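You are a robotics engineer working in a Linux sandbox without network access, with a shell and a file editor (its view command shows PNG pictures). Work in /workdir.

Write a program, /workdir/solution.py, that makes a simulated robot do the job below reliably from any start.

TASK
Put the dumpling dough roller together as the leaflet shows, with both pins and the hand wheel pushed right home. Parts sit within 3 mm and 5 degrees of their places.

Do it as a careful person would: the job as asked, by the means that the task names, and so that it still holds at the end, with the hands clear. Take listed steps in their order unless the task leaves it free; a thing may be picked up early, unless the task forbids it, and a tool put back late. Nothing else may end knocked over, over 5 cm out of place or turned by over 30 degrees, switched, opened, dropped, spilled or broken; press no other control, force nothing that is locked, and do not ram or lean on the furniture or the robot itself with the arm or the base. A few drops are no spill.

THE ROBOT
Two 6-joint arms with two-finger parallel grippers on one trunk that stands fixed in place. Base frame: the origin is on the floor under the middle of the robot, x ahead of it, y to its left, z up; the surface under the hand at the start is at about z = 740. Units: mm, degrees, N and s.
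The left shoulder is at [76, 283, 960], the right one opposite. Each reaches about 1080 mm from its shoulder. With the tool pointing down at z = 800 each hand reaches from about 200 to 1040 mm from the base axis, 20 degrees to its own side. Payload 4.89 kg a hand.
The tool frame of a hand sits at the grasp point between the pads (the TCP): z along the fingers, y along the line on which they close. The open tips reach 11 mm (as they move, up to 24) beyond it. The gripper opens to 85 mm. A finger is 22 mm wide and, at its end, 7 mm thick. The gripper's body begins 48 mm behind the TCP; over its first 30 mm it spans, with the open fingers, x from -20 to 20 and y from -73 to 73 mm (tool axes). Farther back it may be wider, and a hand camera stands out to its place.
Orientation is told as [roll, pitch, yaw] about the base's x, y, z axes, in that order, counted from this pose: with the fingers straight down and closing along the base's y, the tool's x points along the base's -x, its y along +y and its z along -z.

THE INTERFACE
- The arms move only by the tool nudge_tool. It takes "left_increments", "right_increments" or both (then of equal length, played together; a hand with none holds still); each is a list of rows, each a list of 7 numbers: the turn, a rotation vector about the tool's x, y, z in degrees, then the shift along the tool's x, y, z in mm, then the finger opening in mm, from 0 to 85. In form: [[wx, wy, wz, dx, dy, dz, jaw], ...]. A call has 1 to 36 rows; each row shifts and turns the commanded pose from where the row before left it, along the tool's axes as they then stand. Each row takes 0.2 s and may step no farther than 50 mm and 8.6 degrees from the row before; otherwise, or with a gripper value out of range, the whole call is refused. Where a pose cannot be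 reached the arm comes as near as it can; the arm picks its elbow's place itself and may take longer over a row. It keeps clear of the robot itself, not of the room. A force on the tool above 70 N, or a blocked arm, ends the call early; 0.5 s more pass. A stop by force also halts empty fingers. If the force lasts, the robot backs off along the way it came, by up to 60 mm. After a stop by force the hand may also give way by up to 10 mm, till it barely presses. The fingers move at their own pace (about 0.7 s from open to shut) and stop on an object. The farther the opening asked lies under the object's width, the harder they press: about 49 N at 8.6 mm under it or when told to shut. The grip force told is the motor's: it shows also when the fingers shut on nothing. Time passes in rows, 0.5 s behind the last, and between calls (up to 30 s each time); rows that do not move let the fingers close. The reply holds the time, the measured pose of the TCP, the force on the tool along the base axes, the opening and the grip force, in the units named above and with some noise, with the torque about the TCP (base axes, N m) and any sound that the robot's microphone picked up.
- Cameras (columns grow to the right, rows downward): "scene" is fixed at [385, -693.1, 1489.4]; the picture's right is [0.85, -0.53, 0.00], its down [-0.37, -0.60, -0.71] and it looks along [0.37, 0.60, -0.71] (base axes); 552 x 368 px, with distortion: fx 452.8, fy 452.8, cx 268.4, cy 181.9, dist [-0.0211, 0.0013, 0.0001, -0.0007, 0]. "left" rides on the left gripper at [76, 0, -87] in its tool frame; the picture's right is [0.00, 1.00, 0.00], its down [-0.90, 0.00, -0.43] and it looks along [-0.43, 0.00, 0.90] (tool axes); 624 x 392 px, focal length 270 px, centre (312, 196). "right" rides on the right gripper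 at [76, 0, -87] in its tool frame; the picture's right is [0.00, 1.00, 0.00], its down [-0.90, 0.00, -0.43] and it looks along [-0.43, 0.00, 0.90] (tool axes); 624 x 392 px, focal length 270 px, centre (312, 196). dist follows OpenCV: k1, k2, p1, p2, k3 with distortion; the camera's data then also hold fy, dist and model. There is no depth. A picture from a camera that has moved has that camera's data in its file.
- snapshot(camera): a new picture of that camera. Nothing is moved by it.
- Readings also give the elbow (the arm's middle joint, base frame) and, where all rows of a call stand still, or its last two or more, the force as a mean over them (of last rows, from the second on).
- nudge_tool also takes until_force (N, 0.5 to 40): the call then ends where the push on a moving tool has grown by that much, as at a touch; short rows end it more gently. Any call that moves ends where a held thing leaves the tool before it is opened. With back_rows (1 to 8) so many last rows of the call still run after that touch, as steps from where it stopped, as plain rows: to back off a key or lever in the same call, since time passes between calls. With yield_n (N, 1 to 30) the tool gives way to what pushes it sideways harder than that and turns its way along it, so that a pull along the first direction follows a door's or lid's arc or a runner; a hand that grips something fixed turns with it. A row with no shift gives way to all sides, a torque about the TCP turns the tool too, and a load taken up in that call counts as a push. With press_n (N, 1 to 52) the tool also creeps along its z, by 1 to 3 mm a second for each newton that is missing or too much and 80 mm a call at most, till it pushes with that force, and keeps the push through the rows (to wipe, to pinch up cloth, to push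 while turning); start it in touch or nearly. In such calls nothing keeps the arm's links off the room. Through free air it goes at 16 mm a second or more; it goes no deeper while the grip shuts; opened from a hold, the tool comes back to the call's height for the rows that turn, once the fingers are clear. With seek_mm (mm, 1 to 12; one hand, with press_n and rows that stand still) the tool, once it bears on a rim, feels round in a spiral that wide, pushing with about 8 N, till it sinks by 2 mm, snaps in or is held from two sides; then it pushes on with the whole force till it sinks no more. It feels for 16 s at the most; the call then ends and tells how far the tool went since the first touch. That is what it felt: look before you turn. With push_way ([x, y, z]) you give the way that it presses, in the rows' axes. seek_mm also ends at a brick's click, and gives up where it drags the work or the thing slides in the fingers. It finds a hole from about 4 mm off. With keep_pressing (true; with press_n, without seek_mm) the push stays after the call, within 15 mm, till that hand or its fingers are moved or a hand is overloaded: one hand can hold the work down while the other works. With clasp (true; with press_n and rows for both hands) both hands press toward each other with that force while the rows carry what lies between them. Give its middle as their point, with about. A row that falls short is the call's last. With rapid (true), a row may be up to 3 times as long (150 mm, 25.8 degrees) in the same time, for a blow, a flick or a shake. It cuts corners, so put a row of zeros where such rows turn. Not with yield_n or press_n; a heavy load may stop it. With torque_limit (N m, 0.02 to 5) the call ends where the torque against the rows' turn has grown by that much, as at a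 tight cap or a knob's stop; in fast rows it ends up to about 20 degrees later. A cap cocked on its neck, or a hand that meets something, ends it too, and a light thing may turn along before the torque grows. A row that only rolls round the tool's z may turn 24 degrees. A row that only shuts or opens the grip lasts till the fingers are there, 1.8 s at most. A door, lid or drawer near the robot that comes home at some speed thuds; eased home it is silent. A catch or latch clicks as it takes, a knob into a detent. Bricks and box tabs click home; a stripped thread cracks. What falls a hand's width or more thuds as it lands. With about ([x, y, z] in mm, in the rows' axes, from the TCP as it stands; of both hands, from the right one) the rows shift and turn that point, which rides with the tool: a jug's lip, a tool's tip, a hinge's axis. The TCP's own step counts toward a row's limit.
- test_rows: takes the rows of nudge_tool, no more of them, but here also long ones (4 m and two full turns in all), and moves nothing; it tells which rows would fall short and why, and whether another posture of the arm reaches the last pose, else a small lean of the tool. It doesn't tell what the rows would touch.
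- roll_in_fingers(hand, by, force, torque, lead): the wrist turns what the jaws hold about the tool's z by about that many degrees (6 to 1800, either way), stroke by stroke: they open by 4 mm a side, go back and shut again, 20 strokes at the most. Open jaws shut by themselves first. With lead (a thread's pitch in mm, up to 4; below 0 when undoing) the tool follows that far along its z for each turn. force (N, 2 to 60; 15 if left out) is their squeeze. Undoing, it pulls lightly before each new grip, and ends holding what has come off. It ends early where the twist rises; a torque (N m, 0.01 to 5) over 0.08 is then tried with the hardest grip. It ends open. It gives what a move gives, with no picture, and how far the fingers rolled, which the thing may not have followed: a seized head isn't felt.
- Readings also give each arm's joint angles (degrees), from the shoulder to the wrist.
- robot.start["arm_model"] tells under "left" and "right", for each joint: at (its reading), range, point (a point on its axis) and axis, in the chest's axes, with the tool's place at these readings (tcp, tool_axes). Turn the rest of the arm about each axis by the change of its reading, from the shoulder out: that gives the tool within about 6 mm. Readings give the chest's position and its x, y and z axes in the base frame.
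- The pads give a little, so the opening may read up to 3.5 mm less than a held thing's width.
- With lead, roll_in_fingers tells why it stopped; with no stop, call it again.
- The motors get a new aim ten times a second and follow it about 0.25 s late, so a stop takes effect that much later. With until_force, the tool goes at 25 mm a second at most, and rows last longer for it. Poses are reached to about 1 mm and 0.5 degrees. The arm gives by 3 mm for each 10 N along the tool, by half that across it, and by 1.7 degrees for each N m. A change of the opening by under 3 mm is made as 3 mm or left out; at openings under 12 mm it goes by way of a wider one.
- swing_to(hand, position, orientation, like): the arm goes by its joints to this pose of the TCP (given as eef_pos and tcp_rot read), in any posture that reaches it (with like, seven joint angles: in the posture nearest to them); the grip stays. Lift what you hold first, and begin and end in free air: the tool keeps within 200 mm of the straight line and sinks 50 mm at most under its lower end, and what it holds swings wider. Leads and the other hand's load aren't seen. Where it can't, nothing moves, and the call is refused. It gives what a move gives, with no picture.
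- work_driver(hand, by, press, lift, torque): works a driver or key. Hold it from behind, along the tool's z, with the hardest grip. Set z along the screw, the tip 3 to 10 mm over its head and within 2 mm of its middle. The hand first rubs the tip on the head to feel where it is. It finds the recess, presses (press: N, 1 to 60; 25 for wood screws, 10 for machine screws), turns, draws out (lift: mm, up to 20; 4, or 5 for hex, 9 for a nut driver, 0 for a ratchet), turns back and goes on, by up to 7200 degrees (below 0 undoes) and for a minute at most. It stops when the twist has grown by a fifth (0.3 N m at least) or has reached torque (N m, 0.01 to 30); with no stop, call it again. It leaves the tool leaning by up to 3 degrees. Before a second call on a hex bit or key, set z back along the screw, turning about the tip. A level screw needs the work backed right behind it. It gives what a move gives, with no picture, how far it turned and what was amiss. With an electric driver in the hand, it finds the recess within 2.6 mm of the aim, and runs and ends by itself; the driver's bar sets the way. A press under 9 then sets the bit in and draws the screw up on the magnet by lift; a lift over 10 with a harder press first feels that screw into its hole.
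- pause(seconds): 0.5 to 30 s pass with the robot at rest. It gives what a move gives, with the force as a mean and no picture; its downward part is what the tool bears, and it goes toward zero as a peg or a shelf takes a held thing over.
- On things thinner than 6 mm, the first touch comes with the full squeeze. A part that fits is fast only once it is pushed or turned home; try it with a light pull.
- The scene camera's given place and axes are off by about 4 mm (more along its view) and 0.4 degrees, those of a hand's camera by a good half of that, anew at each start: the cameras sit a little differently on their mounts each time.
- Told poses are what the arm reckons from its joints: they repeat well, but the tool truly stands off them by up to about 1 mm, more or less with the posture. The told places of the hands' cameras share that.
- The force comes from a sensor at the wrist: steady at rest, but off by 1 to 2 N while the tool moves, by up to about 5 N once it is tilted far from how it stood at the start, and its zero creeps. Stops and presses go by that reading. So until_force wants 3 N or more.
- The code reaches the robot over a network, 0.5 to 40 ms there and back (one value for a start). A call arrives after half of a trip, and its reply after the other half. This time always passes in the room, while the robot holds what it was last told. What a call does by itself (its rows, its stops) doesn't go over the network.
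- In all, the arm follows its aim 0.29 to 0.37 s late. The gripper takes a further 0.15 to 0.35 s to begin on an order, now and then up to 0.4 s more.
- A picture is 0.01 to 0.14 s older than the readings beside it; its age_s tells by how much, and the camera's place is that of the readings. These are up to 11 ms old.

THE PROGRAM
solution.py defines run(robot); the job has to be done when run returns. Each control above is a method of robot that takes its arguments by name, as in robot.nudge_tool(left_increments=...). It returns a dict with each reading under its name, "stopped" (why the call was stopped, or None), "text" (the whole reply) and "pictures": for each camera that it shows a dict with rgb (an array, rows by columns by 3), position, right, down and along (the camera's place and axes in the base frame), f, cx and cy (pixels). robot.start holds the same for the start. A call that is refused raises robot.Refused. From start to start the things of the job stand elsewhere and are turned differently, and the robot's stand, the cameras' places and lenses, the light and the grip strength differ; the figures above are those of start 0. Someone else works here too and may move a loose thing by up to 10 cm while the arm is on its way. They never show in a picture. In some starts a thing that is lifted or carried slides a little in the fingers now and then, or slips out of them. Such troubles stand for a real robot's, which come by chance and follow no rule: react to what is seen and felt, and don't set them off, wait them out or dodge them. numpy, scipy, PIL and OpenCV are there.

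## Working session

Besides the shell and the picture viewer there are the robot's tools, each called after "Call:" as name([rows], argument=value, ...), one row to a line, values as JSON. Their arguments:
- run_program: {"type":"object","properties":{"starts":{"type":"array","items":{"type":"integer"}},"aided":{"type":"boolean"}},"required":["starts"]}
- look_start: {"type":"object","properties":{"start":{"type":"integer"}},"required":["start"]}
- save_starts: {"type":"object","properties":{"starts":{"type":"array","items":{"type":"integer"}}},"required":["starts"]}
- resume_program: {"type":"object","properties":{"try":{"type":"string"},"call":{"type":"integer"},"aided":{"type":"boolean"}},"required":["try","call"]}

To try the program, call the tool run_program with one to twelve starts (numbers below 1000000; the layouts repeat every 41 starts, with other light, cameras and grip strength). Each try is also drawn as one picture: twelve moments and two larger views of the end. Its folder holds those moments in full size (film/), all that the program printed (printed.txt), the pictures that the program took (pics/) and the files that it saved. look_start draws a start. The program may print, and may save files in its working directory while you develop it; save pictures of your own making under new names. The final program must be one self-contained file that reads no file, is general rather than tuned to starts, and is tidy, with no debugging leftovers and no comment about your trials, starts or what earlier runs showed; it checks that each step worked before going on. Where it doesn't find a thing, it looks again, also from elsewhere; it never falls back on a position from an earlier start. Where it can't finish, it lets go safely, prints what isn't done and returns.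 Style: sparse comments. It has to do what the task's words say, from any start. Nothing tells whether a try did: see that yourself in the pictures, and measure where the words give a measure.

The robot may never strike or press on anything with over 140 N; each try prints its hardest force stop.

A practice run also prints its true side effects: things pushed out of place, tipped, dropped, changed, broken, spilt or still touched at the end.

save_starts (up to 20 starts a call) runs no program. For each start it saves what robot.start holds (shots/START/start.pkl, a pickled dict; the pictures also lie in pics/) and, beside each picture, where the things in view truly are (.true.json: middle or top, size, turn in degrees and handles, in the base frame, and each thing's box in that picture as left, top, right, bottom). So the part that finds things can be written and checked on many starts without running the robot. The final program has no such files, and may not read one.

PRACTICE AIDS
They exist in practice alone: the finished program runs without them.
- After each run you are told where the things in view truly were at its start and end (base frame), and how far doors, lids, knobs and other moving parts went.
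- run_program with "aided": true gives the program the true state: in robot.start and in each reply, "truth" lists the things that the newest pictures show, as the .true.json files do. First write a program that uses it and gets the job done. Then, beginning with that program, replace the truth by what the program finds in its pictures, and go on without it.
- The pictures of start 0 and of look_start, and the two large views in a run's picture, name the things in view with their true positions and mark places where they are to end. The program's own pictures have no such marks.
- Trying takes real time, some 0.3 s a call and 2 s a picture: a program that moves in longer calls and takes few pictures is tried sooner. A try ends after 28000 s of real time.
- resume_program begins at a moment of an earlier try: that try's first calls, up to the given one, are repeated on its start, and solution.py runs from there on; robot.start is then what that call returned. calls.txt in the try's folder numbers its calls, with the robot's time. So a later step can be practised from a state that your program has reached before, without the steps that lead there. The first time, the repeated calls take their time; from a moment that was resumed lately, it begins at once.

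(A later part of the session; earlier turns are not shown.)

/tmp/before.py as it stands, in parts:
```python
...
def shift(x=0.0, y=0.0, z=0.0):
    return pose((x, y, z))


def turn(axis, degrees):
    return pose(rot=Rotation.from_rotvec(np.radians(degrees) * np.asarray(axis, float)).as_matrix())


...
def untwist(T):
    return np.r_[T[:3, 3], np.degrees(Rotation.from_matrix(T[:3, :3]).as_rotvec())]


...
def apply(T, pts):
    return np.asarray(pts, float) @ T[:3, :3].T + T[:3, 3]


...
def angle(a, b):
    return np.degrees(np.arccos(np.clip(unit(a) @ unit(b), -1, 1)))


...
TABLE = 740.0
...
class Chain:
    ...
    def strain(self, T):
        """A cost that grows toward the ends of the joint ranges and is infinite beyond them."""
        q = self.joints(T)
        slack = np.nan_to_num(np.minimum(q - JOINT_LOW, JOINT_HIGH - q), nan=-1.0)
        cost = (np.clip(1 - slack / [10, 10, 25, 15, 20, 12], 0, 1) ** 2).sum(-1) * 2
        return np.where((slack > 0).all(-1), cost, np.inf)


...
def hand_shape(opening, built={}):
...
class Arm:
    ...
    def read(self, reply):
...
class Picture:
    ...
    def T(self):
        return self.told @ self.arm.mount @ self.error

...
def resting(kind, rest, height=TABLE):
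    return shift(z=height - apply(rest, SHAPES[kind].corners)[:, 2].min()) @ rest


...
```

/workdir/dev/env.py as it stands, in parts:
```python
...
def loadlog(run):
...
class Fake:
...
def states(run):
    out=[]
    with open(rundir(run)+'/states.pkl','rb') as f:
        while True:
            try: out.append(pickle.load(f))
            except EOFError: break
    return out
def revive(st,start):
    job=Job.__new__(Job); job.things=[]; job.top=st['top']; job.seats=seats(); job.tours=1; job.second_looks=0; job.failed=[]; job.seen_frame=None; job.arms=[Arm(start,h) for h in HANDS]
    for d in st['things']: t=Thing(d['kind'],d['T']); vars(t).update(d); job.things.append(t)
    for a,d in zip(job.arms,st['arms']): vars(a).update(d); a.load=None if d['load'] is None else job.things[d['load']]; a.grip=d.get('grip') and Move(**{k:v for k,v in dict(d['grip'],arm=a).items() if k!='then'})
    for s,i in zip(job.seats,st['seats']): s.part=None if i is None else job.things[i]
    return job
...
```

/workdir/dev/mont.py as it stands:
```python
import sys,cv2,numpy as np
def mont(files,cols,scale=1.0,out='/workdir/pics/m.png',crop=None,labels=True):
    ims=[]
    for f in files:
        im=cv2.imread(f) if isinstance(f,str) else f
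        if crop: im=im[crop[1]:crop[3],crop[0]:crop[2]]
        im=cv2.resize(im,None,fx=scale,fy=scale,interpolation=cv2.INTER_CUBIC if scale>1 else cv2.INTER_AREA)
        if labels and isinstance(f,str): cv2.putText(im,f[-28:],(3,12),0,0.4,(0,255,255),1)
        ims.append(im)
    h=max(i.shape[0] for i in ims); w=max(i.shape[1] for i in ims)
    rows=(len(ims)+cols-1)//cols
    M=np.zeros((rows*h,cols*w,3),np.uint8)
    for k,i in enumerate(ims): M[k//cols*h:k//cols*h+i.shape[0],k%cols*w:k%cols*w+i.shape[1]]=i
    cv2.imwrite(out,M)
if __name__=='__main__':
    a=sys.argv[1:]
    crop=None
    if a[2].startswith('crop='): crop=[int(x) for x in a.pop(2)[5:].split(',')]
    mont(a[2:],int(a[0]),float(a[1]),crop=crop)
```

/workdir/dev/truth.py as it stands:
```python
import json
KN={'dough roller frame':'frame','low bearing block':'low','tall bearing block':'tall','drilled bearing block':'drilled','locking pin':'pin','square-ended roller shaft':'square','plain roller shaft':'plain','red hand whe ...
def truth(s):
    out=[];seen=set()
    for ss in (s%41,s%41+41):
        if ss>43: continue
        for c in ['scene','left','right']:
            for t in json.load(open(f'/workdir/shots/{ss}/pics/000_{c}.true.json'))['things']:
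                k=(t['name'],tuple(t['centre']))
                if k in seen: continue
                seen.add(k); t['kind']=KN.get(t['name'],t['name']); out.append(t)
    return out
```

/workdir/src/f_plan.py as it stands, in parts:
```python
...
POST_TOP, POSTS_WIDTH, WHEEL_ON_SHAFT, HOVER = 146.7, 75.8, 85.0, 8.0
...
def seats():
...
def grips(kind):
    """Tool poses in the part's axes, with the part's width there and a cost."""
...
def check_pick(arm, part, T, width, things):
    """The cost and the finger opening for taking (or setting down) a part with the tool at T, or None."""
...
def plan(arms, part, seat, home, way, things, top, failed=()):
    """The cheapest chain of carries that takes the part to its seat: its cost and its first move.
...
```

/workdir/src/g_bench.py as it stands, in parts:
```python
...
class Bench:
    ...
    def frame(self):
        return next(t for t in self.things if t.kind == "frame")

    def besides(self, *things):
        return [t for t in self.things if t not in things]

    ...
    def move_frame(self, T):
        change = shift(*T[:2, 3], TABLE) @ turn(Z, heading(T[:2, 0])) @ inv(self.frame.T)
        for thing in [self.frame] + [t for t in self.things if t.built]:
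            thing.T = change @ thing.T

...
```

```bash
cd /workdir; cat src/b_models.py src/c_kin.py; cat dev/dry.py; ls runs | tail -30
```

```text
# ---------------------------------------------------------------- the parts, each turned as it is built in
# Frame axes: x toward the hand wheel, y away from the label, z up.

def frame_shape():
    solids = [box((-70, 70), (-75, 75), (0, 8))]
    solids += [box((-70, 70), (s * 30.5, s * 75), (8, 11)) for s in (-1, 1)]
    lines = [oblong(2, 11.0, (-45, 45), (-72, -42.3))]
    for sx in (-1, 1):
        solids.append(box((sx * 43.2, sx * 70), (-30.5, 30.5), (8, 11)))
        solids.append(box((sx * 47.3, sx * 65), (-37.9, 37.9), (11, 50)))
        solids.append(box((sx * 47.3, sx * 65), (-16.75, 16.75), (50, 55.7)))
        for sy in (-1, 1):
            solids.append(box((sx * 51, sx * 65), (sy * 16.75, sy * 37.9), (50, 146.7)))
            solids.append(box((sx * 47.3, sx * 51), (sy * 16.75, sy * 27.2), (50, 146.7)))
            solids.append(box((sx * 47.3, sx * 51), (sy * 33, sy * 37.9), (50, 146.7)))
            lines += [loop(ring(1, sy * y, 4.8, (sx * 56.2, 134.8), 10)) for y in (16.75, 37.9)]
    return Shape(solids, lines)


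def block_shape(height, seats, hole=None):
    """Seats: -1 for a half-round seat below, 1 for one on top."""
    h = height / 2
    solids = [box((-12.4, 12.4), (s * 7.5, s * 15.9), (-h, h)) for s in (-1, 1)]
    solids += [box((sx * 9.9, sx * 12.4), (sy * 15.9, sy * 20.8), (-h, h)) for sx in (-1, 1) for sy in (-1, 1)]
    arc = np.radians([0, 36, 72, 108, 144, 180])
    for a, b in zip(arc, arc[1:]):
        solids.append(prism(0, (-12.4, 12.4), [(7.5 * np.cos(t), s * (h - 7.5 * np.sin(t) * (s in seats)))
                                               for t in (a, b) for s in (-1, 1)]))
    lines = [loop(ring(1, y, 4.9, (0, hole), 10)) for y in (-15.9, 15.9) if hole is not None]
    return Shape(solids, lines, spacing=2.0)


def roller_shape(square):
    solids = [lathe(0, [(-41.6, 21), (41.6, 21)], sides=32), lathe(0, [(-82, 20.5), (-72, 20.5)]),
              lathe(0, [(-72, 7), (-41.6, 7)], sides=16), lathe(0, [(41.6, 7), (74.5 if square else 70, 7)], sides=16)]
    if square:
        solids.append(np.vstack([box((74.5, 97.5), (-5, 5), (-5, 5)), box([100], (-3.5, 3.5), (-3.5, 3.5))]))
    shape = Shape(solids)
    shape.coloured = shape.points[:, 0] > -71
    return shape


def shaft_end_shape():
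    square = np.vstack([box((74.5, 97.5), (-5, 5), (-5, 5)), box([100], (-3.5, 3.5), (-3.5, 3.5))])
    return Shape([lathe(0, [(64, 7), (74.5, 7)], sides=16), square], spacing=1.0)


def pin_shape():
    shape = Shape([lathe(1, [(-54.5, 11.7), (-28.5, 11.7)]), lathe(1, [(-28.5, 4), (47, 4), (54.5, 2)], sides=16)], spacing=2.0)
    shape.inside, shape.coloured = box([0], np.arange(-25, 52, 2), [0]), shape.points[:, 1] > -28
    return shape


def tray_shape():
    def outline(z, inset):
        x, y = 42.5 - inset, 29 - inset
        return [(x, y, z), (-x, y, z), (-x, -y, z), (x, -y, z)]

    rims = np.array([outline(-12, 1.2), outline(11, 0), outline(11, 2.5), outline(-12, 3.7)])
    walls = [rims[:, [k, k - 1]].reshape(-1, 3) for k in range(4)]
    return Shape(walls + [np.array(outline(-12, 3.7) + outline(-10, 3.6))])


def plate_shape(window):
    lo, hi = window
    return Shape([box((-50, 50), (-2, 2), (-59, lo)), box((-50, 50), (-2, 2), (hi, 59))]
                 + [box((s * 41, s * 50), (-2, 2), (lo, hi)) for s in (-1, 1)])


def wheel_shape():
    handle = lathe(0, [(7.4, 5.8), (42, 8.8), (48.5, 8), (51.5, 5)], (0, -43), 16)
    hole = [oblong(0, x, (-5.5, 5.5), (-5.5, 5.5)) for x in (-10.5, 10.5)]
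    return Shape([lathe(0, [(-4.5, 59.5), (7.4, 59.5)], sides=48), lathe(0, [(-10.5, 15), (10.5, 15)]), handle], hole)


def board_shape(holders=()):
    return Shape([box((-125, 125), (-155, 155), (0, 7))]
                 + [box((x - dx, x + dx), (y - dy, y + dy), (7, top)) for x, y, dx, dy, top in holders], spacing=6.0)


def stand_shape():
    """The leaflet as it is searched for: its face, with free room to either side and before it."""
    def on_face(xs):
        return np.array([(x, 0.545 * z - 95, z) for x in xs for z in (12, 45, 78, 110)])

    shape = Shape([prism(0, (-210, 210), [(-96, 0), (50, 268), (94, 0)])], spacing=8.0)
    shape.inside = np.vstack([on_face((-200, -190, -100, 0, 100, 190, 200)), box(range(-180, 181, 40), [-90], [4])])
    around = np.vstack([on_face((-228, -218, 218, 228)), box(range(-200, 201, 25), [-108], [4])])
    shape.beside = lambda T: apply(T, around)
    return shape


def leaflet_shape():
    return Shape([prism(0, (-210, 210), [(-96, 0), (50, 268), (53, 266), (-91, 0)]), box((-210, 210), (-94, 94), (0, 2)),
                  prism(0, (-122, 122), [(-94, 0), (30, 228), (89, 0)])], spacing=8.0)


WINDOWS = {"yellow": (-20.5, -9.7), "green": (-29.5, -0.8)}
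ROLLER_HOLDERS = [(x, y, 4, 13, 37) for x in (-63, 45.5) for y in (35, 115)]
OTHER_HOLDERS = ([(x, y, 9, 3, 27) for x in (40, 98) for y in (-113, -63.5)] + [(x, -137, 5, 5, 15) for x in (40, 98)]
                 + [(x, y, 6, 7.5, 27) for x in (-100, -30) for y in (0, 90)] + [(55, y, 13, 6, 47) for y in (52, 118)])
SHAPES = {"frame": frame_shape(), "tray": tray_shape(), "low": block_shape(16, [1]),
          "tall": block_shape(44, [-1, 1]), "drilled": block_shape(30, [-1], 3.8),
          "square": roller_shape(True), "plain": roller_shape(False), "pin": pin_shape(),
          **{kind: plate_shape(window) for kind, window in WINDOWS.items()}, "wheel": wheel_shape(), "shaft": shaft_end_shape(),
          "stand": stand_shape(), "leaflet": leaflet_shape(),
          "board": board_shape(), "left board": board_shape(ROLLER_HOLDERS), "right board": board_shape(OTHER_HOLDERS)}
TABLE = 740.0


class Thing:
    def __init__(self, kind, T, shape=None):
        self.kind, self.T, self.shape, self.score, self.built = kind, T, shape or SHAPES[kind], 0.0, False

    @property
    def middle(self):
        return apply(self.T, self.shape.middle)


# ---------------------------------------------------------------- arms and hands

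UPPER_ARM, FOREARM, WRIST_SIDE, WRIST_STEP, WRIST_TO_TCP = 425.0, 392.2, 134.0, 100.0, 242.0
SHOULDER_SIDE, UPPER_ARM_GUARD = 138.0, 105.0
JOINT_LOW = np.array([-100.0, -45, 8, 20, 22, -168])
JOINT_HIGH = np.array([100.0, 105, 155, 215, 158, 168])
DOWN = pose(rot=np.diag([-1.0, 1, -1]))
CAMERA = pose((76, 0, -87), Rotation.from_matrix([[0, -0.9026, -0.4305], [1, 0, 0], [0, -0.4305, 0.9026]]).as_matrix())


class Chain:
    """Closed-form kinematics of one arm, elbow up. Joint angles are in degrees."""

    def __init__(self, base):
        self.base, self.side = np.array(base, float), np.sign(base[1])

    def joints(self, T):
        """Joint angles for a pose or a stack of poses; NaN out of reach."""
        x, z = T[..., :3, 0], T[..., :3, 2]
        w = T[..., :3, 3] - WRIST_TO_TCP * z - self.base
        with np.errstate(invalid="ignore"):
            yaw = np.arctan2(w[..., 1], w[..., 0]) + np.arcsin(self.side * WRIST_SIDE / np.hypot(w[..., 0], w[..., 1]))
            out = np.stack([np.cos(yaw), np.sin(yaw), 0 * yaw], -1)
            across = np.cross(Z, out)
            step = unit(np.cross(z, across))
            w = w - WRIST_STEP * step
            r, h = (w * out).sum(-1), w[..., 2]
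            elbow = np.arccos((r * r + h * h - UPPER_ARM ** 2 - FOREARM ** 2) / (2 * UPPER_ARM * FOREARM))
            lift = np.arctan2(r, h) - np.arctan2(FOREARM * np.sin(elbow), UPPER_ARM + FOREARM * np.cos(elbow))
            pitch = lift + elbow + np.arctan2(step[..., 2], (step * out).sum(-1))
            swivel = np.arccos(-self.side * (z * across).sum(-1))
        roll = self.side * np.arctan2((np.cross(step, x) * z).sum(-1), -(step * x).sum(-1))
        return np.degrees(np.stack([-self.side * yaw, lift, elbow, pitch, swivel, roll], -1))

    def links(self, q):
        """The elbow, the two wrist points and the tool pose."""
        yaw, lift, elbow, pitch, swivel, roll = np.radians(q)
        out = np.array([np.cos(yaw), -self.side * np.sin(yaw), 0])
        across = np.cross(Z, out)
        a = self.base + UPPER_ARM * (np.sin(lift) * out + np.cos(lift) * Z)
        b = a + FOREARM * (np.sin(lift + elbow) * out + np.cos(lift + elbow) * Z)
        step = np.cos(pitch - lift - elbow) * out + np.sin(pitch - lift - elbow) * Z
        c = b - self.side * WRIST_SIDE * across
        z = np.sin(swivel) * np.cross(across, step) - self.side * np.cos(swivel) * across
        x = -np.cos(roll) * step + self.side * np.sin(roll) * np.cross(z, step)
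        return a, b, c, pose(c + WRIST_STEP * step + WRIST_TO_TCP * z, np.c_[x, np.cross(z, x), z])

    def tool(self, q):
        return self.links(q)[3]

    def balls(self, q):
        """Centres and radii of balls that cover the forearm and the wrist."""
        a, b, c, T = self.links(q)
        wrist = apply(T, (0, 0, -WRIST_TO_TCP))
        centres = np.vstack([np.linspace(a, b, 8), np.linspace(b + 0.25 * (b - c), c, 4),
                             np.linspace(c + 0.3 * (c - wrist), wrist, 4), apply(T, [(0, 0, -200), (0, 0, -270)])])
        return centres, np.r_[np.full(8, 55.0), np.full(10, 50.0)]

    def upper_arm(self, q):
        """Points along the upper arm, which the robot keeps well clear of the other arm."""
        a, b, c, _ = self.links(q)
        return np.linspace(self.base, a, 8) + SHOULDER_SIDE * unit(c - b)

    def strain(self, T):
        """A cost that grows toward the ends of the joint ranges and is infinite beyond them."""
        q = self.joints(T)
        slack = np.nan_to_num(np.minimum(q - JOINT_LOW, JOINT_HIGH - q), nan=-1.0)
        cost = (np.clip(1 - slack / [10, 10, 25, 15, 20, 12], 0, 1) ** 2).sum(-1) * 2
        return np.where((slack > 0).all(-1), cost, np.inf)


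def tip_reach(opening):
    """How far the finger tips stand beyond the TCP."""
    return np.sqrt(56.0 ** 2 - (opening / 2 - 7) ** 2) - 32.2


def hand_shape(opening, built={}):
    opening = int(round(np.clip(opening, 0, 85)))
    if opening not in built:
        y, tip = opening / 2, tip_reach(opening)
        corner = np.interp(opening, (0, 25, 58, 85), (61, 66, 69, 71)), np.interp(opening, (0, 25, 85), (-60, -66, -86))
        solids = [prism(0, (-16, 16), [(s * a, b) for s in (-1, 1) for a, b in ((19, -48), (43, -78), (38, -100))]),
                  lathe(2, [(-99, 38), (-200, 38)], sides=12), box((-55, -29), (-16, 16), (-121, -84)),
                  apply(CAMERA, box((-13, 13), (-14, 14), (-26, -1))),
                  prism(1, (-5, 5), [(36, -116), (36, -127), (72, -111), (68, -102)])]
        for s in (-1, 1):
            solids.append(box((-11, 11), (s * y, s * (y + 7.3)), (tip - 37.5, tip)))
            solids.append(box((-8, 8), (s * (y + 7.3), s * (y + 14)), (tip - 42, tip - 6.5)))
            joints = [(y + 5.7, tip - 46), (13.2, -78)]
            solids.append(np.vstack([ring(0, x, 6.2, (s * a, b), 8) for x in (-19.5, 19.5) for a, b in joints]))
            outer = [(y + 6, tip - 41), (y + 30, tip - 43), (y + 33, tip - 50), corner, (corner[0] - 3, corner[1] - 9), (38, -90)]
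            solids.append(prism(0, (-14, 14), [(s * a, b) for a, b in outer]))
        built[opening] = Shape(solids, spacing=6.0)
    return built[opening]
"""python3 dev/dry.py [-v] layouts...: the job without physics or pictures"""
exec(open('/workdir/dev/env.py').read()); exec(open('/workdir/dev/synth.py').read())
V='-v' in sys.argv; LOG=[]
_note=note
def note(*a):
    if V: _note(*a)
    if str(a[0]).strip() in('TROUBLE','GAVE UP'): LOG.append(f'{CUR[0]}: {a[1]}')

    if a[0]=='awkward' and a[1].max()>7: LOG.append(str(a[1].round()))
    if a[0]=='  options': LOG.append(' '.join(str(np.round(x)) for x in a[1:]))
    if a[0]=='  push' and 'hand' not in CUR[0]: LOG.append(f'push {CUR[0]}')
    if len(a)>4 and str(a[4])=='short' and not a[0].startswith(' ') and (a[1]>4): LOG.append(f'{CUR[0]} {a[1]:.1f} {a[2]}')
CUR=['']; CH=['']; evidence=lambda *a: 0
def keep(job,name): CUR[0]=name.replace(' block','').replace(' on the','').replace(' side','')
START=Fake(loadlog('012_start0')[0][2]).start
def layout(s):
    fs=sorted(glob.glob('/workdir/dev/worlds/%d.pkl'%s))
    if fs:
        th,top=pickle.load(open(fs[0],'rb')); return [Thing(*t) for t in th],top
    T=synth(s); F=T[0]; B=[t for t in T if 'board' in t.kind]
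    lb=[t for t in B if t.kind=='left board']; rb=[t for t in B if t.kind=='right board']
    if not lb: lb=[Thing('left board',moved(rb[0].T,(0,590,0)))]; T+=lb
    if not rb: T.append(Thing('right board',moved(lb[0].T,(0,-590,0))))
    x,y=lb[0].T[:2,3]-(0,295)
    T.insert(0,Thing('leaflet',shift(x+278,y,TABLE)@turn(Z,-90)))
    return T,np.array([(x-435,y-725),(x+380,y-725),(x+380,y+725),(x-435,y+725)])
class Sim:
    Refused=RuntimeError
    def __init__(s):
        s.start=START; s.stop=None; s.rows=0
    def test_rows(s,**kw): return {'text':''}
    def nudge_tool(s,until_force=None,**kw):
        hand='left' if 'left_increments' in kw else 'right'; arm=s.job.arms[HANDS.index(hand)]; T=arm.pose; w=arm.width; st=None
        for r in kw[hand+'_increments']:
            s.rows+=1
            assert np.linalg.norm(r[:3])<=8.6 and np.linalg.norm(r[3:6])<=50 and 0<=r[6]<=85,r
            T=T@twist(np.roll(r[:6],3)); w=max(r[6],s.width if arm.load or s.picking and (apart(T,s.picking)[0]<3 or s.part is s.job.frame) else 0)
            if until_force and arm.load and s.stop is not None:
                over=((T@arm.hold)[:3,3]-s.stop[0][:3,3])@s.stop[1]
                if over>0: T=moved(T,-over*s.stop[1]); st='force'
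            if not np.isfinite(arm.chain.strain(T)): LOG.append(f'{CUR[0]}: out of reach {T[:3,3].round()}'); 
            for t in s.job.things+s.job.other(arm).bodies():
                if t is arm.load or t is s.part: continue
                d=nearest(hand_shape(w),T,t,0.)
                if arm.load and not until_force and not s.seating: d=min(d,nearest(arm.load.shape,T@arm.hold,t,0.)+2)
                if d<-0.5 and not (until_force and not arm.load): LOG.append(f'{CUR[0]}: HIT {t.kind} {d:.0f}')
            if st: break
        rep={'stopped':st,'text':''}
        rep.update({hand+'_eef_pos':T[:3,3],hand+'_tcp_rot':Rotation.from_matrix((T@inv(DOWN))[:3,:3]).as_euler('xyz',degrees=True),hand+'_wrist_force':np.zeros(3),hand+'_width':w})
        return rep
class Dry(Job):
    def look(s,arm):
        if arm.load: arm.load.T=arm.pose@arm.hold
        return Thing('low',arm.pose@CAMERA)
    def sight(s,thing,*a): return 1.
    def sight_loose(s,*a): return 1.
    true=None
    def measure(s,part,*a):
        if s.true is not None: part.T=s.true
        s.seen_frame=s.frame.T; return 1.
    def survey(s): pass
    def pick(s,move,part):
        R.width=move.width; R.picking=None; R.part=part; R.seating=True
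        class P:
            def __bool__(_): return True
        R.picking=Pose(part.T@move.pull@move.G); 
        try: Job.pick(s,move,part)
        finally: R.picking=None; R.seating=False
    def drag_frame(s,arm,tools):
        R.width=POSTS_WIDTH; R.part=s.frame; R.picking=Pose(tools[0]); LOG.append('drag '+arm.hand)
        try: Job.drag_frame(s,arm,tools)
        finally: R.picking=None
    def pass_on(s,move): R.stop=move.target,-Z; R.part=move.arm.load; Job.pass_on(s,move)
    def insert(s,move,seat): R.stop=move.target,s.frame.T[:3,:3]@seat.way; R.part=move.arm.load; Job.insert(s,move,seat)
    def inspect(s,seat,watchers):
        part=seat.entered
        if seat.way[2]<-.5: part.T=s.frame.T@seat.fitting(inv(s.frame.T)@part.T)
        s.true=part.T
        try: return Job.inspect(s,seat,watchers)
        finally: s.true=None
    def post(s,*a):
        ok=Job.post(s,*a)
        if not ok: LOG.append(f'{CUR[0]}: no eye')
        return ok
class Pose(np.ndarray):
    def __new__(c,a): return np.asarray(a).view(c)
    def __bool__(s): return True
def dry(s,first=0):
    global R,J
    R=Sim(); R.picking=R.part=None; R.seating=False; R.width=0; J=R.job=Dry(R); J.things,J.top=layout(s); LOG.clear(); t0=time.time()
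    for t in J.things: t.score=.8
    globals().get('TWEAK',lambda J:0)(J)
    if first==0 or first==14: J.make_room()
    if first==0: J.secure_rollers()
    for k,seat in enumerate(J.seats):
        if first==14: break
        parts=[t for t in J.things if t.kind==seat.kind and not t.built]
        if not parts: LOG.append('unseen '+seat.kind); continue
        try:
            if k>=first: J.fill(seat)
        except Trouble as e: pass
        if not seat.part:
            p=next((a.load for a in J.arms if a.load),parts[0]); p.T=J.frame.T@seat.T; p.built=True
            for a in J.arms:
                a.load=None; a.aim=a.pose=shift(450,520*a.side,1060)@DOWN
    print(s,untwist(J.frame.T)[[0,1,5]].round(),f'{time.time()-t0:.0f}s','; '.join(dict.fromkeys(LOG)),flush=True)
if __name__=='__main__' and sys.argv[0].endswith('dry.py'):
    first=[int(a[2:]) for a in sys.argv[1:] if a.startswith('-f')]
    for s in [int(a) for a in sys.argv[1:] if a.isdigit()]: dry(s,*first)
028_start19
028_start24
028_start26
028_start29
029_start24
030_start29
031_start19
032_start16
032_start20
032_start25
032_start27
032_start31
032_start32
032_start33
032_start38
032_start40
032_start8
033_start16
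034_start49
034_start51
034_start54
034_start55
034_start57
034_start60
034_start62
034_start65
034_start73
034_start76
036_start103
036_start98
```

```bash
cd /workdir; for d in runs/03[26]_start* runs/026_start*; do echo "$d: $(awk '/flour tray/{f=1} /low block/{f=0} f' $d/notes.txt | grep -E '  in [-0-9]|felt|seated|TROUBLE' | sed -E 's/^c[0-9]+ p[0-9]+ t[0-9]+ +//' | awk '{if($1=="in"||$1=="felt") printf "%s:%s ",$1,$2; else printf "| %s ", $0}' | cut -c1-220)"; done
```

```text
runs/032_start16: in:0.83 | seated [0.69] [-0.5 0.6 0.3 0.8 0.2 0.1] 
runs/032_start20: in:0.48 | seated [0.65] [-0.2 0.1 -0.6 0.2 0.9 0.1] 
runs/032_start25: | TROUBLE the tray part is not where it was in:3.53 in:3.80 in:4.00 in:4.56 in:3.64 in:0.38 | seated [0.58] [-0.1 0.6 -0.6 -0.5 0.4 0.6] 
runs/032_start27: in:5.03 felt:0.29 | seated [0.69] [1.0 -0.0 -1.2 -0.7 -0.5 -1.4] 
runs/032_start31: in:3.56 in:4.04 in:3.34 in:3.82 in:0.08 | seated [0.73] [-0.8 -0.4 -1.9 -0.1 0.9 -0.1] 
runs/032_start32: in:3.12 in:-0.30 | seated [0.72] [0.2 0.1 -0.8 0.3 -0.2 0.4] 
runs/032_start33: in:2.53 in:2.97 in:2.77 in:2.77 in:2.75 in:2.55 in:2.25 in:-0.48 | seated [0.7] [-1.0 0.6 1.5 0.3 -0.2 -0.2] 
runs/032_start38: | TROUBLE the arm was stopped on its way in:0.74 | seated [0.72] [-0.2 0.2 -1.0 -0.1 0.3 -0.3] 
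runs/032_start40: in:2.80 in:3.54 in:3.36 in:4.24 in:3.00 in:4.06 in:2.80 in:4.16 in:3.20 in:3.96 in:4.44 in:3.71 in:0.14 | seated [0.73] [-0.2 -0.0 1.3 -0.3 0.3 -0.6] 
runs/032_start8: in:1.81 in:-0.55 | seated [0.72] [0.1 -0.1 -0.9 0.3 -0.4 0.1] 
runs/036_start103: in:4.13 in:0.33 | seated [0.78] [0.5 -0.5 -1.2 0.1 -0.5 -0.0] 
runs/036_start98: in:0.34 | seated [0.67] [-1.1 0.8 1.4 1.1 0.1 0.3] 
runs/026_start18: in:0.32 | seated [0.64] [0.1 -0.4 -0.1 -0.1 -0.2 -0.3] 
runs/026_start28: in:0.76 | seated [0.68] [0.7 0.4 -0.2 0.3 0.3 0.1] 
runs/026_start30: in:3.41 felt:1.00 | seated [0.66] [-0.7 -0.1 0.1 -0.1 0.2 0.5] 
runs/026_start37: in:5.66 felt:0.52 | seated [0.71] [0.2 0.8 0.0 0.1 -0.2 -0.2] 
runs/026_start43: in:1.11 | seated [0.68] [-0.2 0.3 -0.1 -0.4 -0.3 -0.2] 
runs/026_start44: in:1.40 | seated [0.68] [0.7 -0.0 0.7 -1.3 1.9 -0.7] 
runs/026_start46: in:0.66 | seated [0.64] [0.1 0.3 -0.5 0.2 -0.4 0.1] 
runs/026_start52: | TROUBLE the tray part is not where it was in:1.91 | seated [0.67] [-0.6 0.3 0.5 0.1 0.5 0.4] 
runs/026_start58: in:0.08 | seated [0.69] [-0.0 0.6 -0.4 0.8 0.6 0.3] 
runs/026_start64: in:0.29 | seated [0.68] [0.5 0.2 -1.3 0.2 -0.8 0.1] 
```

```bash
cd /workdir; cat > /tmp/t63.py <<'E'
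exec(open('/workdir/dev/env.py').read())
L=loadlog('036_start103'); S=states('036_start103'); st=[s for s in S if s['name'].startswith('hand')][0]
job=revive(st,Fake(L[0][2])); job.move_frame(shift(783,-42,TABLE)@turn(Z,43)); seat=job.seats[-1]; seat.T=shift(WHEEL_ON_SHAFT,0,71.2)
w=[t for t in job.things if t.kind=='wheel'][0]
print([ (t.kind,untwist(t.T)[[0,1,5]]) for t in job.things if t.shape.radius>110],job.top)
G,W,C=grips('wheel'); arm=job.arms[1]; things=job.besides(w)
for (x,y) in ((995,-371),(1030,-440),(900,-400),(600,-100)):
  for yaw in (0,90,180,270):
    w.T=shift(x,y)@turn(Z,yaw)@resting('wheel',turn(Y,-90))
    tools=w.T@G
    low=np.array([(tools[g,2,:3]@hand_shape(W[g]+6).corners.T).min()+tools[g,2,3] for g in range(len(G))])
    ok=(low>TABLE+.7); reach=np.isfinite(arm.chain.strain(tools))&np.isfinite(arm.chain.strain(tools@shift(z=-45)))
    good=[g for g in np.where(ok&reach)[0] if check_pick(arm,w,tools[g],W[g],things)]
    print(x,y,yaw,apply(w.T,np.array([40,0,-43.])).round(),ok.sum(),(ok&reach).sum(),len(good),[ (W[g],round(angle(tools[g][:3,2],-Z))) for g in good][:12])
    t=time.time();c,m=plan(job.arms,w,seat,job.frame.T@seat.T,job.frame.T[:3,:3]@seat.way,job.things,job.top); print('   ',c,m and plan.chain,time.time()-t,flush=True)
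E
timeout 550 python3 /tmp/t63.py
```

```text
[('leaflet', array([1031.56,  -34.42,  -90.1 ])), ('frame', array([783., -42.,  43.])), ('left board', array([745.09, 240.27, -89.71])), ('right board', array([ 745.47, -341.26,  -90.  ]))] [[1124. -764.]
 [1124.  664.]
 [1116.  672.]
 [ 328.  672.]
 [ 320.  664.]
 [ 316.  400.]
 [ 316.  -28.]
 [ 320. -676.]
 [ 404. -764.]
 [ 412. -772.]
 [1116. -772.]]
995 -371 0 [1038. -371.  790.] 60 14 12 [(np.int64(17), 25), (np.int64(17), 50), (np.int64(17), 25), (np.int64(17), 25), (np.int64(17), 50), (np.int64(17), 50), (np.int64(17), 50), (np.int64(17), 50), (np.int64(17), 25), (np.int64(17), 25), (np.int64(17), 50), (np.int64(17), 50)]
    inf None 0.05558943748474121
995 -371 90 [ 995. -328.  790.] 60 18 13 [(np.int64(17), 25), (np.int64(17), 25), (np.int64(17), 50), (np.int64(17), 50), (np.int64(17), 25), (np.int64(17), 50), (np.int64(17), 25), (np.int64(17), 25), (np.int64(17), 50), (np.int64(17), 25), (np.int64(17), 25), (np.int64(17), 50)]
    inf None 0.05710458755493164
995 -371 180 [ 952. -371.  790.] 60 35 32 [(np.int64(17), 0), (np.int64(17), 25), (np.int64(17), 0), (np.int64(17), 0), (np.int64(17), 25), (np.int64(17), 25), (np.int64(17), 50), (np.int64(17), 50), (np.int64(17), 0), (np.int64(17), 0), (np.int64(17), 25), (np.int64(17), 25)]
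    inf None 0.05507802963256836
995 -371 270 [ 995. -414.  790.] 60 18 17 [(np.int64(17), 25), (np.int64(17), 25), (np.int64(17), 50), (np.int64(17), 50), (np.int64(17), 25), (np.int64(17), 25), (np.int64(17), 50), (np.int64(17), 50), (np.int64(17), 25), (np.int64(17), 25), (np.int64(17), 25), (np.int64(17), 50)]
    inf None 0.05813121795654297
1030 -440 0 [1073. -440.  790.] 60 6 6 [(np.int64(17), 25), (np.int64(17), 50), (np.int64(17), 50), (np.int64(17), 50), (np.int64(17), 50), (np.int64(17), 50)]
    inf None 0.05452466011047363
1030 -440 90 [1030. -397.  790.] 60 16 16 [(np.int64(17), 50), (np.int64(17), 50), (np.int64(17), 25), (np.int64(17), 25), (np.int64(17), 50), (np.int64(17), 50), (np.int64(17), 25), (np.int64(17), 50), (np.int64(17), 25), (np.int64(17), 25), (np.int64(17), 50), (np.int64(17), 50)]
    inf None 0.05596280097961426
1030 -440 180 [ 987. -440.  790.] 60 18 17 [(np.int64(17), 25), (np.int64(17), 50), (np.int64(17), 25), (np.int64(17), 25), (np.int64(17), 50), (np.int64(17), 50), (np.int64(17), 25), (np.int64(17), 25), (np.int64(17), 50), (np.int64(17), 50), (np.int64(17), 25), (np.int64(17), 25)]
    inf None 0.05621743202209473
1030 -440 270 [1030. -483.  790.] 60 16 16 [(np.int64(17), 25), (np.int64(17), 25), (np.int64(17), 50), (np.int64(17), 50), (np.int64(17), 25), (np.int64(17), 25), (np.int64(17), 50), (np.int64(17), 50), (np.int64(17), 25), (np.int64(17), 50), (np.int64(17), 25), (np.int64(17), 25)]
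    inf None 0.05627894401550293
900 -400 0 [ 943. -400.  790.] 60 37 36 [(np.int64(17), 0), (np.int64(17), 25), (np.int64(17), 0), (np.int64(17), 0), (np.int64(17), 25), (np.int64(17), 25), (np.int64(17), 50), (np.int64(17), 50), (np.int64(17), 0), (np.int64(17), 0), (np.int64(17), 25), (np.int64(17), 25)]
    inf None 0.05797243118286133
900 -400 90 [ 900. -357.  790.] 60 39 37 [(np.int64(17), 0), (np.int64(17), 0), (np.int64(17), 25), (np.int64(17), 25), (np.int64(17), 25), (np.int64(17), 25), (np.int64(17), 50), (np.int64(17), 50), (np.int64(17), 50), (np.int64(17), 50), (np.int64(17), 0), (np.int64(17), 0)]
    inf None 0.05664563179016113
900 -400 180 [ 857. -400.  790.] 60 41 10 [(np.int64(17), 0), (np.int64(17), 0), (np.int64(17), 25), (np.int64(17), 25), (np.int64(17), 25), (np.int64(17), 25), (np.int64(17), 50), (np.int64(17), 50), (np.int64(17), 50), (np.int64(17), 50)]
    inf None 0.05486702919006348
900 -400 270 [ 900. -443.  790.] 60 39 39 [(np.int64(17), 0), (np.int64(17), 0), (np.int64(17), 25), (np.int64(17), 25), (np.int64(17), 25), (np.int64(17), 25), (np.int64(17), 50), (np.int64(17), 50), (np.int64(17), 50), (np.int64(17), 50), (np.int64(17), 0), (np.int64(17), 0)]
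    inf None 0.05698585510253906
600 -100 0 [ 643. -100.  790.] 60 54 36 [(np.int64(17), 0), (np.int64(17), 25), (np.int64(17), 25), (np.int64(17), 50), (np.int64(17), 50), (np.int64(17), 0), (np.int64(17), 25), (np.int64(17), 25), (np.int64(17), 0), (np.int64(17), 0), (np.int64(17), 25), (np.int64(17), 25)]
    inf None 0.3002946376800537
600 -100 90 [600. -57. 790.] 60 53 48 [(np.int64(17), 0), (np.int64(17), 0), (np.int64(17), 25), (np.int64(17), 25), (np.int64(17), 25), (np.int64(17), 25), (np.int64(17), 50), (np.int64(17), 50), (np.int64(17), 50), (np.int64(17), 50), (np.int64(17), 0), (np.int64(17), 0)]
    7.500588186660371 l50 l48 0.14054036140441895
600 -100 180 [ 557. -100.  790.] 60 51 49 [(np.int64(17), 0), (np.int64(17), 0), (np.int64(17), 25), (np.int64(17), 25), (np.int64(17), 25), (np.int64(17), 25), (np.int64(17), 0), (np.int64(17), 25), (np.int64(17), 25), (np.int64(17), 0), (np.int64(17), 0), (np.int64(17), 25)]
    6.8932640606343245 l50 l48 0.07293963432312012
600 -100 270 [ 600. -143.  790.] 60 52 48 [(np.int64(17), 0), (np.int64(17), 0), (np.int64(17), 25), (np.int64(17), 25), (np.int64(17), 25), (np.int64(17), 25), (np.int64(17), 50), (np.int64(17), 50), (np.int64(17), 50), (np.int64(17), 50), (np.int64(17), 0), (np.int64(17), 0)]
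    7.500588186660371 l50 l48 0.1353740692138672
```

```bash
cd /workdir; head -30 runs/036_start103/notes.txt | cut -c1-260; echo ...; awk '/hand wheel/{f=1} f' runs/036_start103/notes.txt | cut -c1-240 | head -60; grep -n "RESTS" -A8 src/e_see.py | head -60
```

```text
c38 p16 t67 survey leaflet 0.86 frame 0.77 wheel 0.93 yellow 0.92 green 0.92 drilled 0.85 drilled 0.84 low 0.78 low 0.75 tall 0.74 tall 0.72 square 0.70 plain 0.70 tray 0.70 pin 0.99 pin 0.93 []
c38 p16 t67 awkward [0.6 1.6 0.7 0.0 0.2 0.0 0.1 22.3]
c38 p16 t67   options 4.27 [727.7 -52.4 77.8] 6.48 [727.7 -52.4 107.8] 6.66 [667.7 -12.4 92.8] 7.59 [727.7 -32.4 137.8]
c44 p17 t109   frame 0.84 [-0.9 1.6 0.3 -0.3 -0.1 -0.2]
c49 p17 t120   dragged [-4.5 -1.0 -5.4 0.2 -0.3 0.8] [7.5 6.3 -17.0] False
c53 p18 t126   frame 0.51 [-7.1 -1.7 3.2 -0.6 1.7 5.0]
c58 p18 t137   dragged [-5.3 -10.8 -17.5 1.2 0.3 5.8] [-0.5 0.2 -0.2] stopped in row 11 (left hand): the held thing left the tool; the commanded pose is now the measured one
c99 p34 t214   again frame 0.77 0.20 5.47 3.15
c99 p34 t214 survey leaflet 0.86 frame 0.77 wheel 0.93 yellow 0.92 green 0.92 drilled 0.85 drilled 0.84 low 0.78 low 0.75 tall 0.74 tall 0.72 square 0.70 plain 0.70 tray 0.70 pin 0.99 pin 0.93 []
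c99 p34 t214 awkward [0.6 1.5 0.7 0.0 0.2 0.0 0.0 2.9]
c99 p34 t214 flour tray 0.55 r1 r0 right short 0 at [656.1 -309.1 760.0] G [-11.0 0.0 16.5 0.0 180.0 0.0]
c103 p35 t228   pick 0.66 0.70 [0.6 -0.6 -0.7 -1.2 0.6 0.0]
c107 p35 t235   lifted 1.00 [0.3 0.8 -0.9]
c107 p35 t235  flour tray 0.00 r0 r0 right short 0
c109 p35 t241   share 1.00
c110 p36 t241   in hand 0.66 [0.1 -0.0 0.9 -0.0] 0.64 [0.2 -0.2 0.5 -0.1] 0.59 [-0.8 1.5 -0.7 -1.5]
c114 p36 t252   in 4.13 0 [1.2 1.0 1.0] [-0.5 -0.2 4.1 -0.1 0.1 -0.1]
c116 p36 t256   in 0.33 0 [1.2 1.0 1.0] [0.5 -0.5 0.3 0.3 0.1 -0.1]
c118 p36 t260   share 0.86
c119 p37 t260   seated [0.78] [0.5 -0.5 -1.2 0.1 -0.5 -0.0]
c119 p37 t260 low block on the gear side 2.61 l4 l0 left short 16 at [627.6 314.0 755.2] G [0.0 0.0 22.5 127.3 127.3 -0.0]
c125 p38 t275   pick 0.75 0.75 [0.5 -0.0 -0.4 0.8 0.2 -0.0]
c129 p38 t282   lifted 0.40 [-0.3 0.4 -1.4]
c129 p38 t282  low block on the gear side 2.00 l4 l0 left short 16
c131 p38 t290   share 1.00
c132 p39 t290   in hand 0.75 [0.0 -0.0 0.0 0.0] 0.72 [0.0 -0.1 -0.0 0.0] 0.71 [-0.8 0.2 0.0 2.4]
c134 p39 t293   in 91.74 16 [-0.0 0.1 1.5] [0.7 -0.4 91.7 -0.3 -0.0 0.0]
c135 p39 t299   felt 76.03 [-0.7 0.5 -1.4] [0.5 -0.5 76.0 0.4 -0.1 -0.1]
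c136 p39 t302   on 16.92 [0.0 3.8 -0.6] [0.2 -0.6 16.9 1.8 0.2 -0.1]
c138 p39 t306   share 1.00
...
c382 p86 t795 hand wheel 2.91 r39 r41 right short 4 at [930.3 -373.0 800.3] G [1.5 42.9 51.2 104.1 104.1 -37.9]
c387 p87 t808   pick 0.89 0.93 [-0.0 -0.4 -0.4 1.4 -1.2 0.3]
c391 p87 t815   lifted 0.00 [0.7 1.6 -2.5]
c391 p87 t815  hand wheel 1.35 r38 r41 right short 4
c391 p87 t815 TROUBLE no free way for the arm
c415 p95 t852 survey leaflet 0.86 frame 0.77 wheel 0.93 yellow 0.89 green 0.85 drilled 0.88 drilled 0.80 low 0.77 low 0.61 tall 0.64 tall 0.64 square 0.66 plain 0.67 tray 0.78 pin 0.42 pin 0.48 []
c417 p95 t860   posted [90.9 157.5 105.0] [0.7 0.7 -0.0]
c420 p96 t864   posted [47.6 47.6 251.1] [0.0 0.0 1.0]
c421 p97 t864   shaft [0.2 0.0 71.2 -0.9 0.0 0.0] 0.65@-2 0.65@1 0.66@3 0.57@26 0.54@34 0.53@42 0.51@54 0.60@76 0.65@86 0.65@87
c421 p97 t864  hand wheel 7.04 r38 r41 right short 4
c423 p97 t872 TROUBLE no free way for the arm
c447 p105 t909 survey leaflet 0.86 frame 0.77 wheel 0.93 yellow 0.89 green 0.85 drilled 0.88 drilled 0.80 low 0.77 low 0.61 tall 0.64 tall 0.64 square 0.66 plain 0.67 tray 0.78 pin 0.42 pin 0.48 []
c449 p105 t918   posted [90.9 157.5 105.0] [0.7 0.7 -0.0]
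c452 p106 t922   posted [47.6 47.6 251.1] [0.0 0.0 1.0]
c453 p107 t922   shaft [0.2 0.0 71.2 -1.9 0.0 0.0] 0.63@-1 0.62@1 0.62@3 0.55@19 0.52@35 0.51@42 0.48@53 0.62@78 0.62@86 0.62@87
c453 p107 t922  hand wheel 7.46 r38 r41 l11 l2 right short None
c459 p108 t942   in hand 0.84 [-2.8 0.0 0.0 2.0] 0.81 [-2.6 -0.4 0.1 2.0] 0.77 [-0.9 -0.8 0.0 0.8]
c461 p108 t945   laid [0.0 -1.0 1.2 -0.6 0.2 -0.1] [1.8 1.8 -1.8]
c464 p109 t949   lies [1.6 -4.0 0.7 0.6 -0.2 0.8]
c464 p109 t949 hand wheel 1.36 l11 l2 left short 8 at [449.0 51.7 800.1] G [1.5 0.0 59.8 127.3 127.3 0.0]
c470 p110 t962   pick 0.97 0.93 [-0.3 0.1 -0.0 -0.6 -0.0 0.1]
c474 p110 t969   lifted 0.00 [-1.0 0.4 -2.0]
c474 p110 t969  hand wheel 1.00 l11 l2 left short 8
c478 p110 t984   posted [75.0 -279.9 77.6] [0.7 0.7 0.0]
c480 p112 t984   in hand 0.93 [-1.2 0.1 0.0 0.8]
c482 p112 t988   in 8.04 8 [0.7 1.4 -0.3] [8.0 0.2 0.4 0.1 0.1 -0.1]
c484 p112 t991   share 0.99
c486 p114 t991   seated [0.87, 0.88, 0.88] [8.3 0.5 -0.4 0.2 -0.1 0.2]
c486 p114 t991   push left [26.2 4.8 20.4 -2.0 -167.0 19.3] 10
c493 p114 t1009   pushed 0.67 False [1.8 1.7 -0.2]
c496 p114 t1019   posted [-163.9 163.9 62.1] [-0.7 0.7 0.0]
c496 p114 t1019   share 0.94
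c498 p116 t1019   seated [0.9] [-1.6 -0.3 -0.5 2.5 -0.0 0.2]
282:RESTS = {"low": [UPRIGHT, FLIPPED, ON_SIDE, ON_END], "drilled": [UPRIGHT, FLIPPED, ON_SIDE, ON_END],
283-         "tall": [UPRIGHT, ON_SIDE, ON_END], "tray": [UPRIGHT, FLIPPED],
284-         "wheel": [UPRIGHT, turn(Y, -90), turn(Y, 114)], "yellow": [UPRIGHT, ON_END], "green": [UPRIGHT, ON_END]}
285-HALF_TURN = [np.eye(4), turn(Z, 180)]
286-SYMMETRIES = {"low": HALF_TURN, "drilled": HALF_TURN, "tray": HALF_TURN, "yellow": HALF_TURN, "green": HALF_TURN,
287-              "board": HALF_TURN, "tall": HALF_TURN + [turn(X, 180), turn(Y, 180)]}
288-
289-
290-def resting(kind, rest, height=TABLE):
--
455:        flat = [(k, base @ turn(Z, a) @ resting(k, rest, bottom)) for k in BLOCKS for rest in RESTS[k]
456-                for a in ((0, 90, 180, 270) if rest is ON_SIDE and abs(T[2, 0]) > 0.7 else (0,))]
457-        return [(kind, T @ turn(X, 180))] + [(kind, pose(thing.middle) @ turn(base[:3, :3] @ axis, a) @ pose(-thing.middle) @ T)
458-                                             for axis in (X, Y) for a in (-14, 14)] + flat
459-    nudges = [shift(6), shift(-6), shift(y=6), shift(y=-6), turn(Z, 4), turn(Z, -4)]
460-    return [(kind, T @ nudge) for nudge in nudges + [turn(Z, 180)] * (kind == "frame")]
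461-
462-
463-def polish(thing, pictures, others, kinds):
--
482:        tries += [Thing(kind, T) for rest in RESTS.get(kind, [UPRIGHT]) for _, T in volume.propose(kind, rest, heights, count)]
483-        tries += [Thing(kind, T) for T in volume.tumbled(kind, 24)] if fallen else []
484-    for thing in tries:
485-        settle(thing, volume.pictures, known, 1 + fallen)
486-    left, found = list(kinds), []
487-    while left and tries:
488-        best = max(tries, key=lambda t: t.score)
489-        tries.remove(best)
490-        if best.score < least - 0.15:
```

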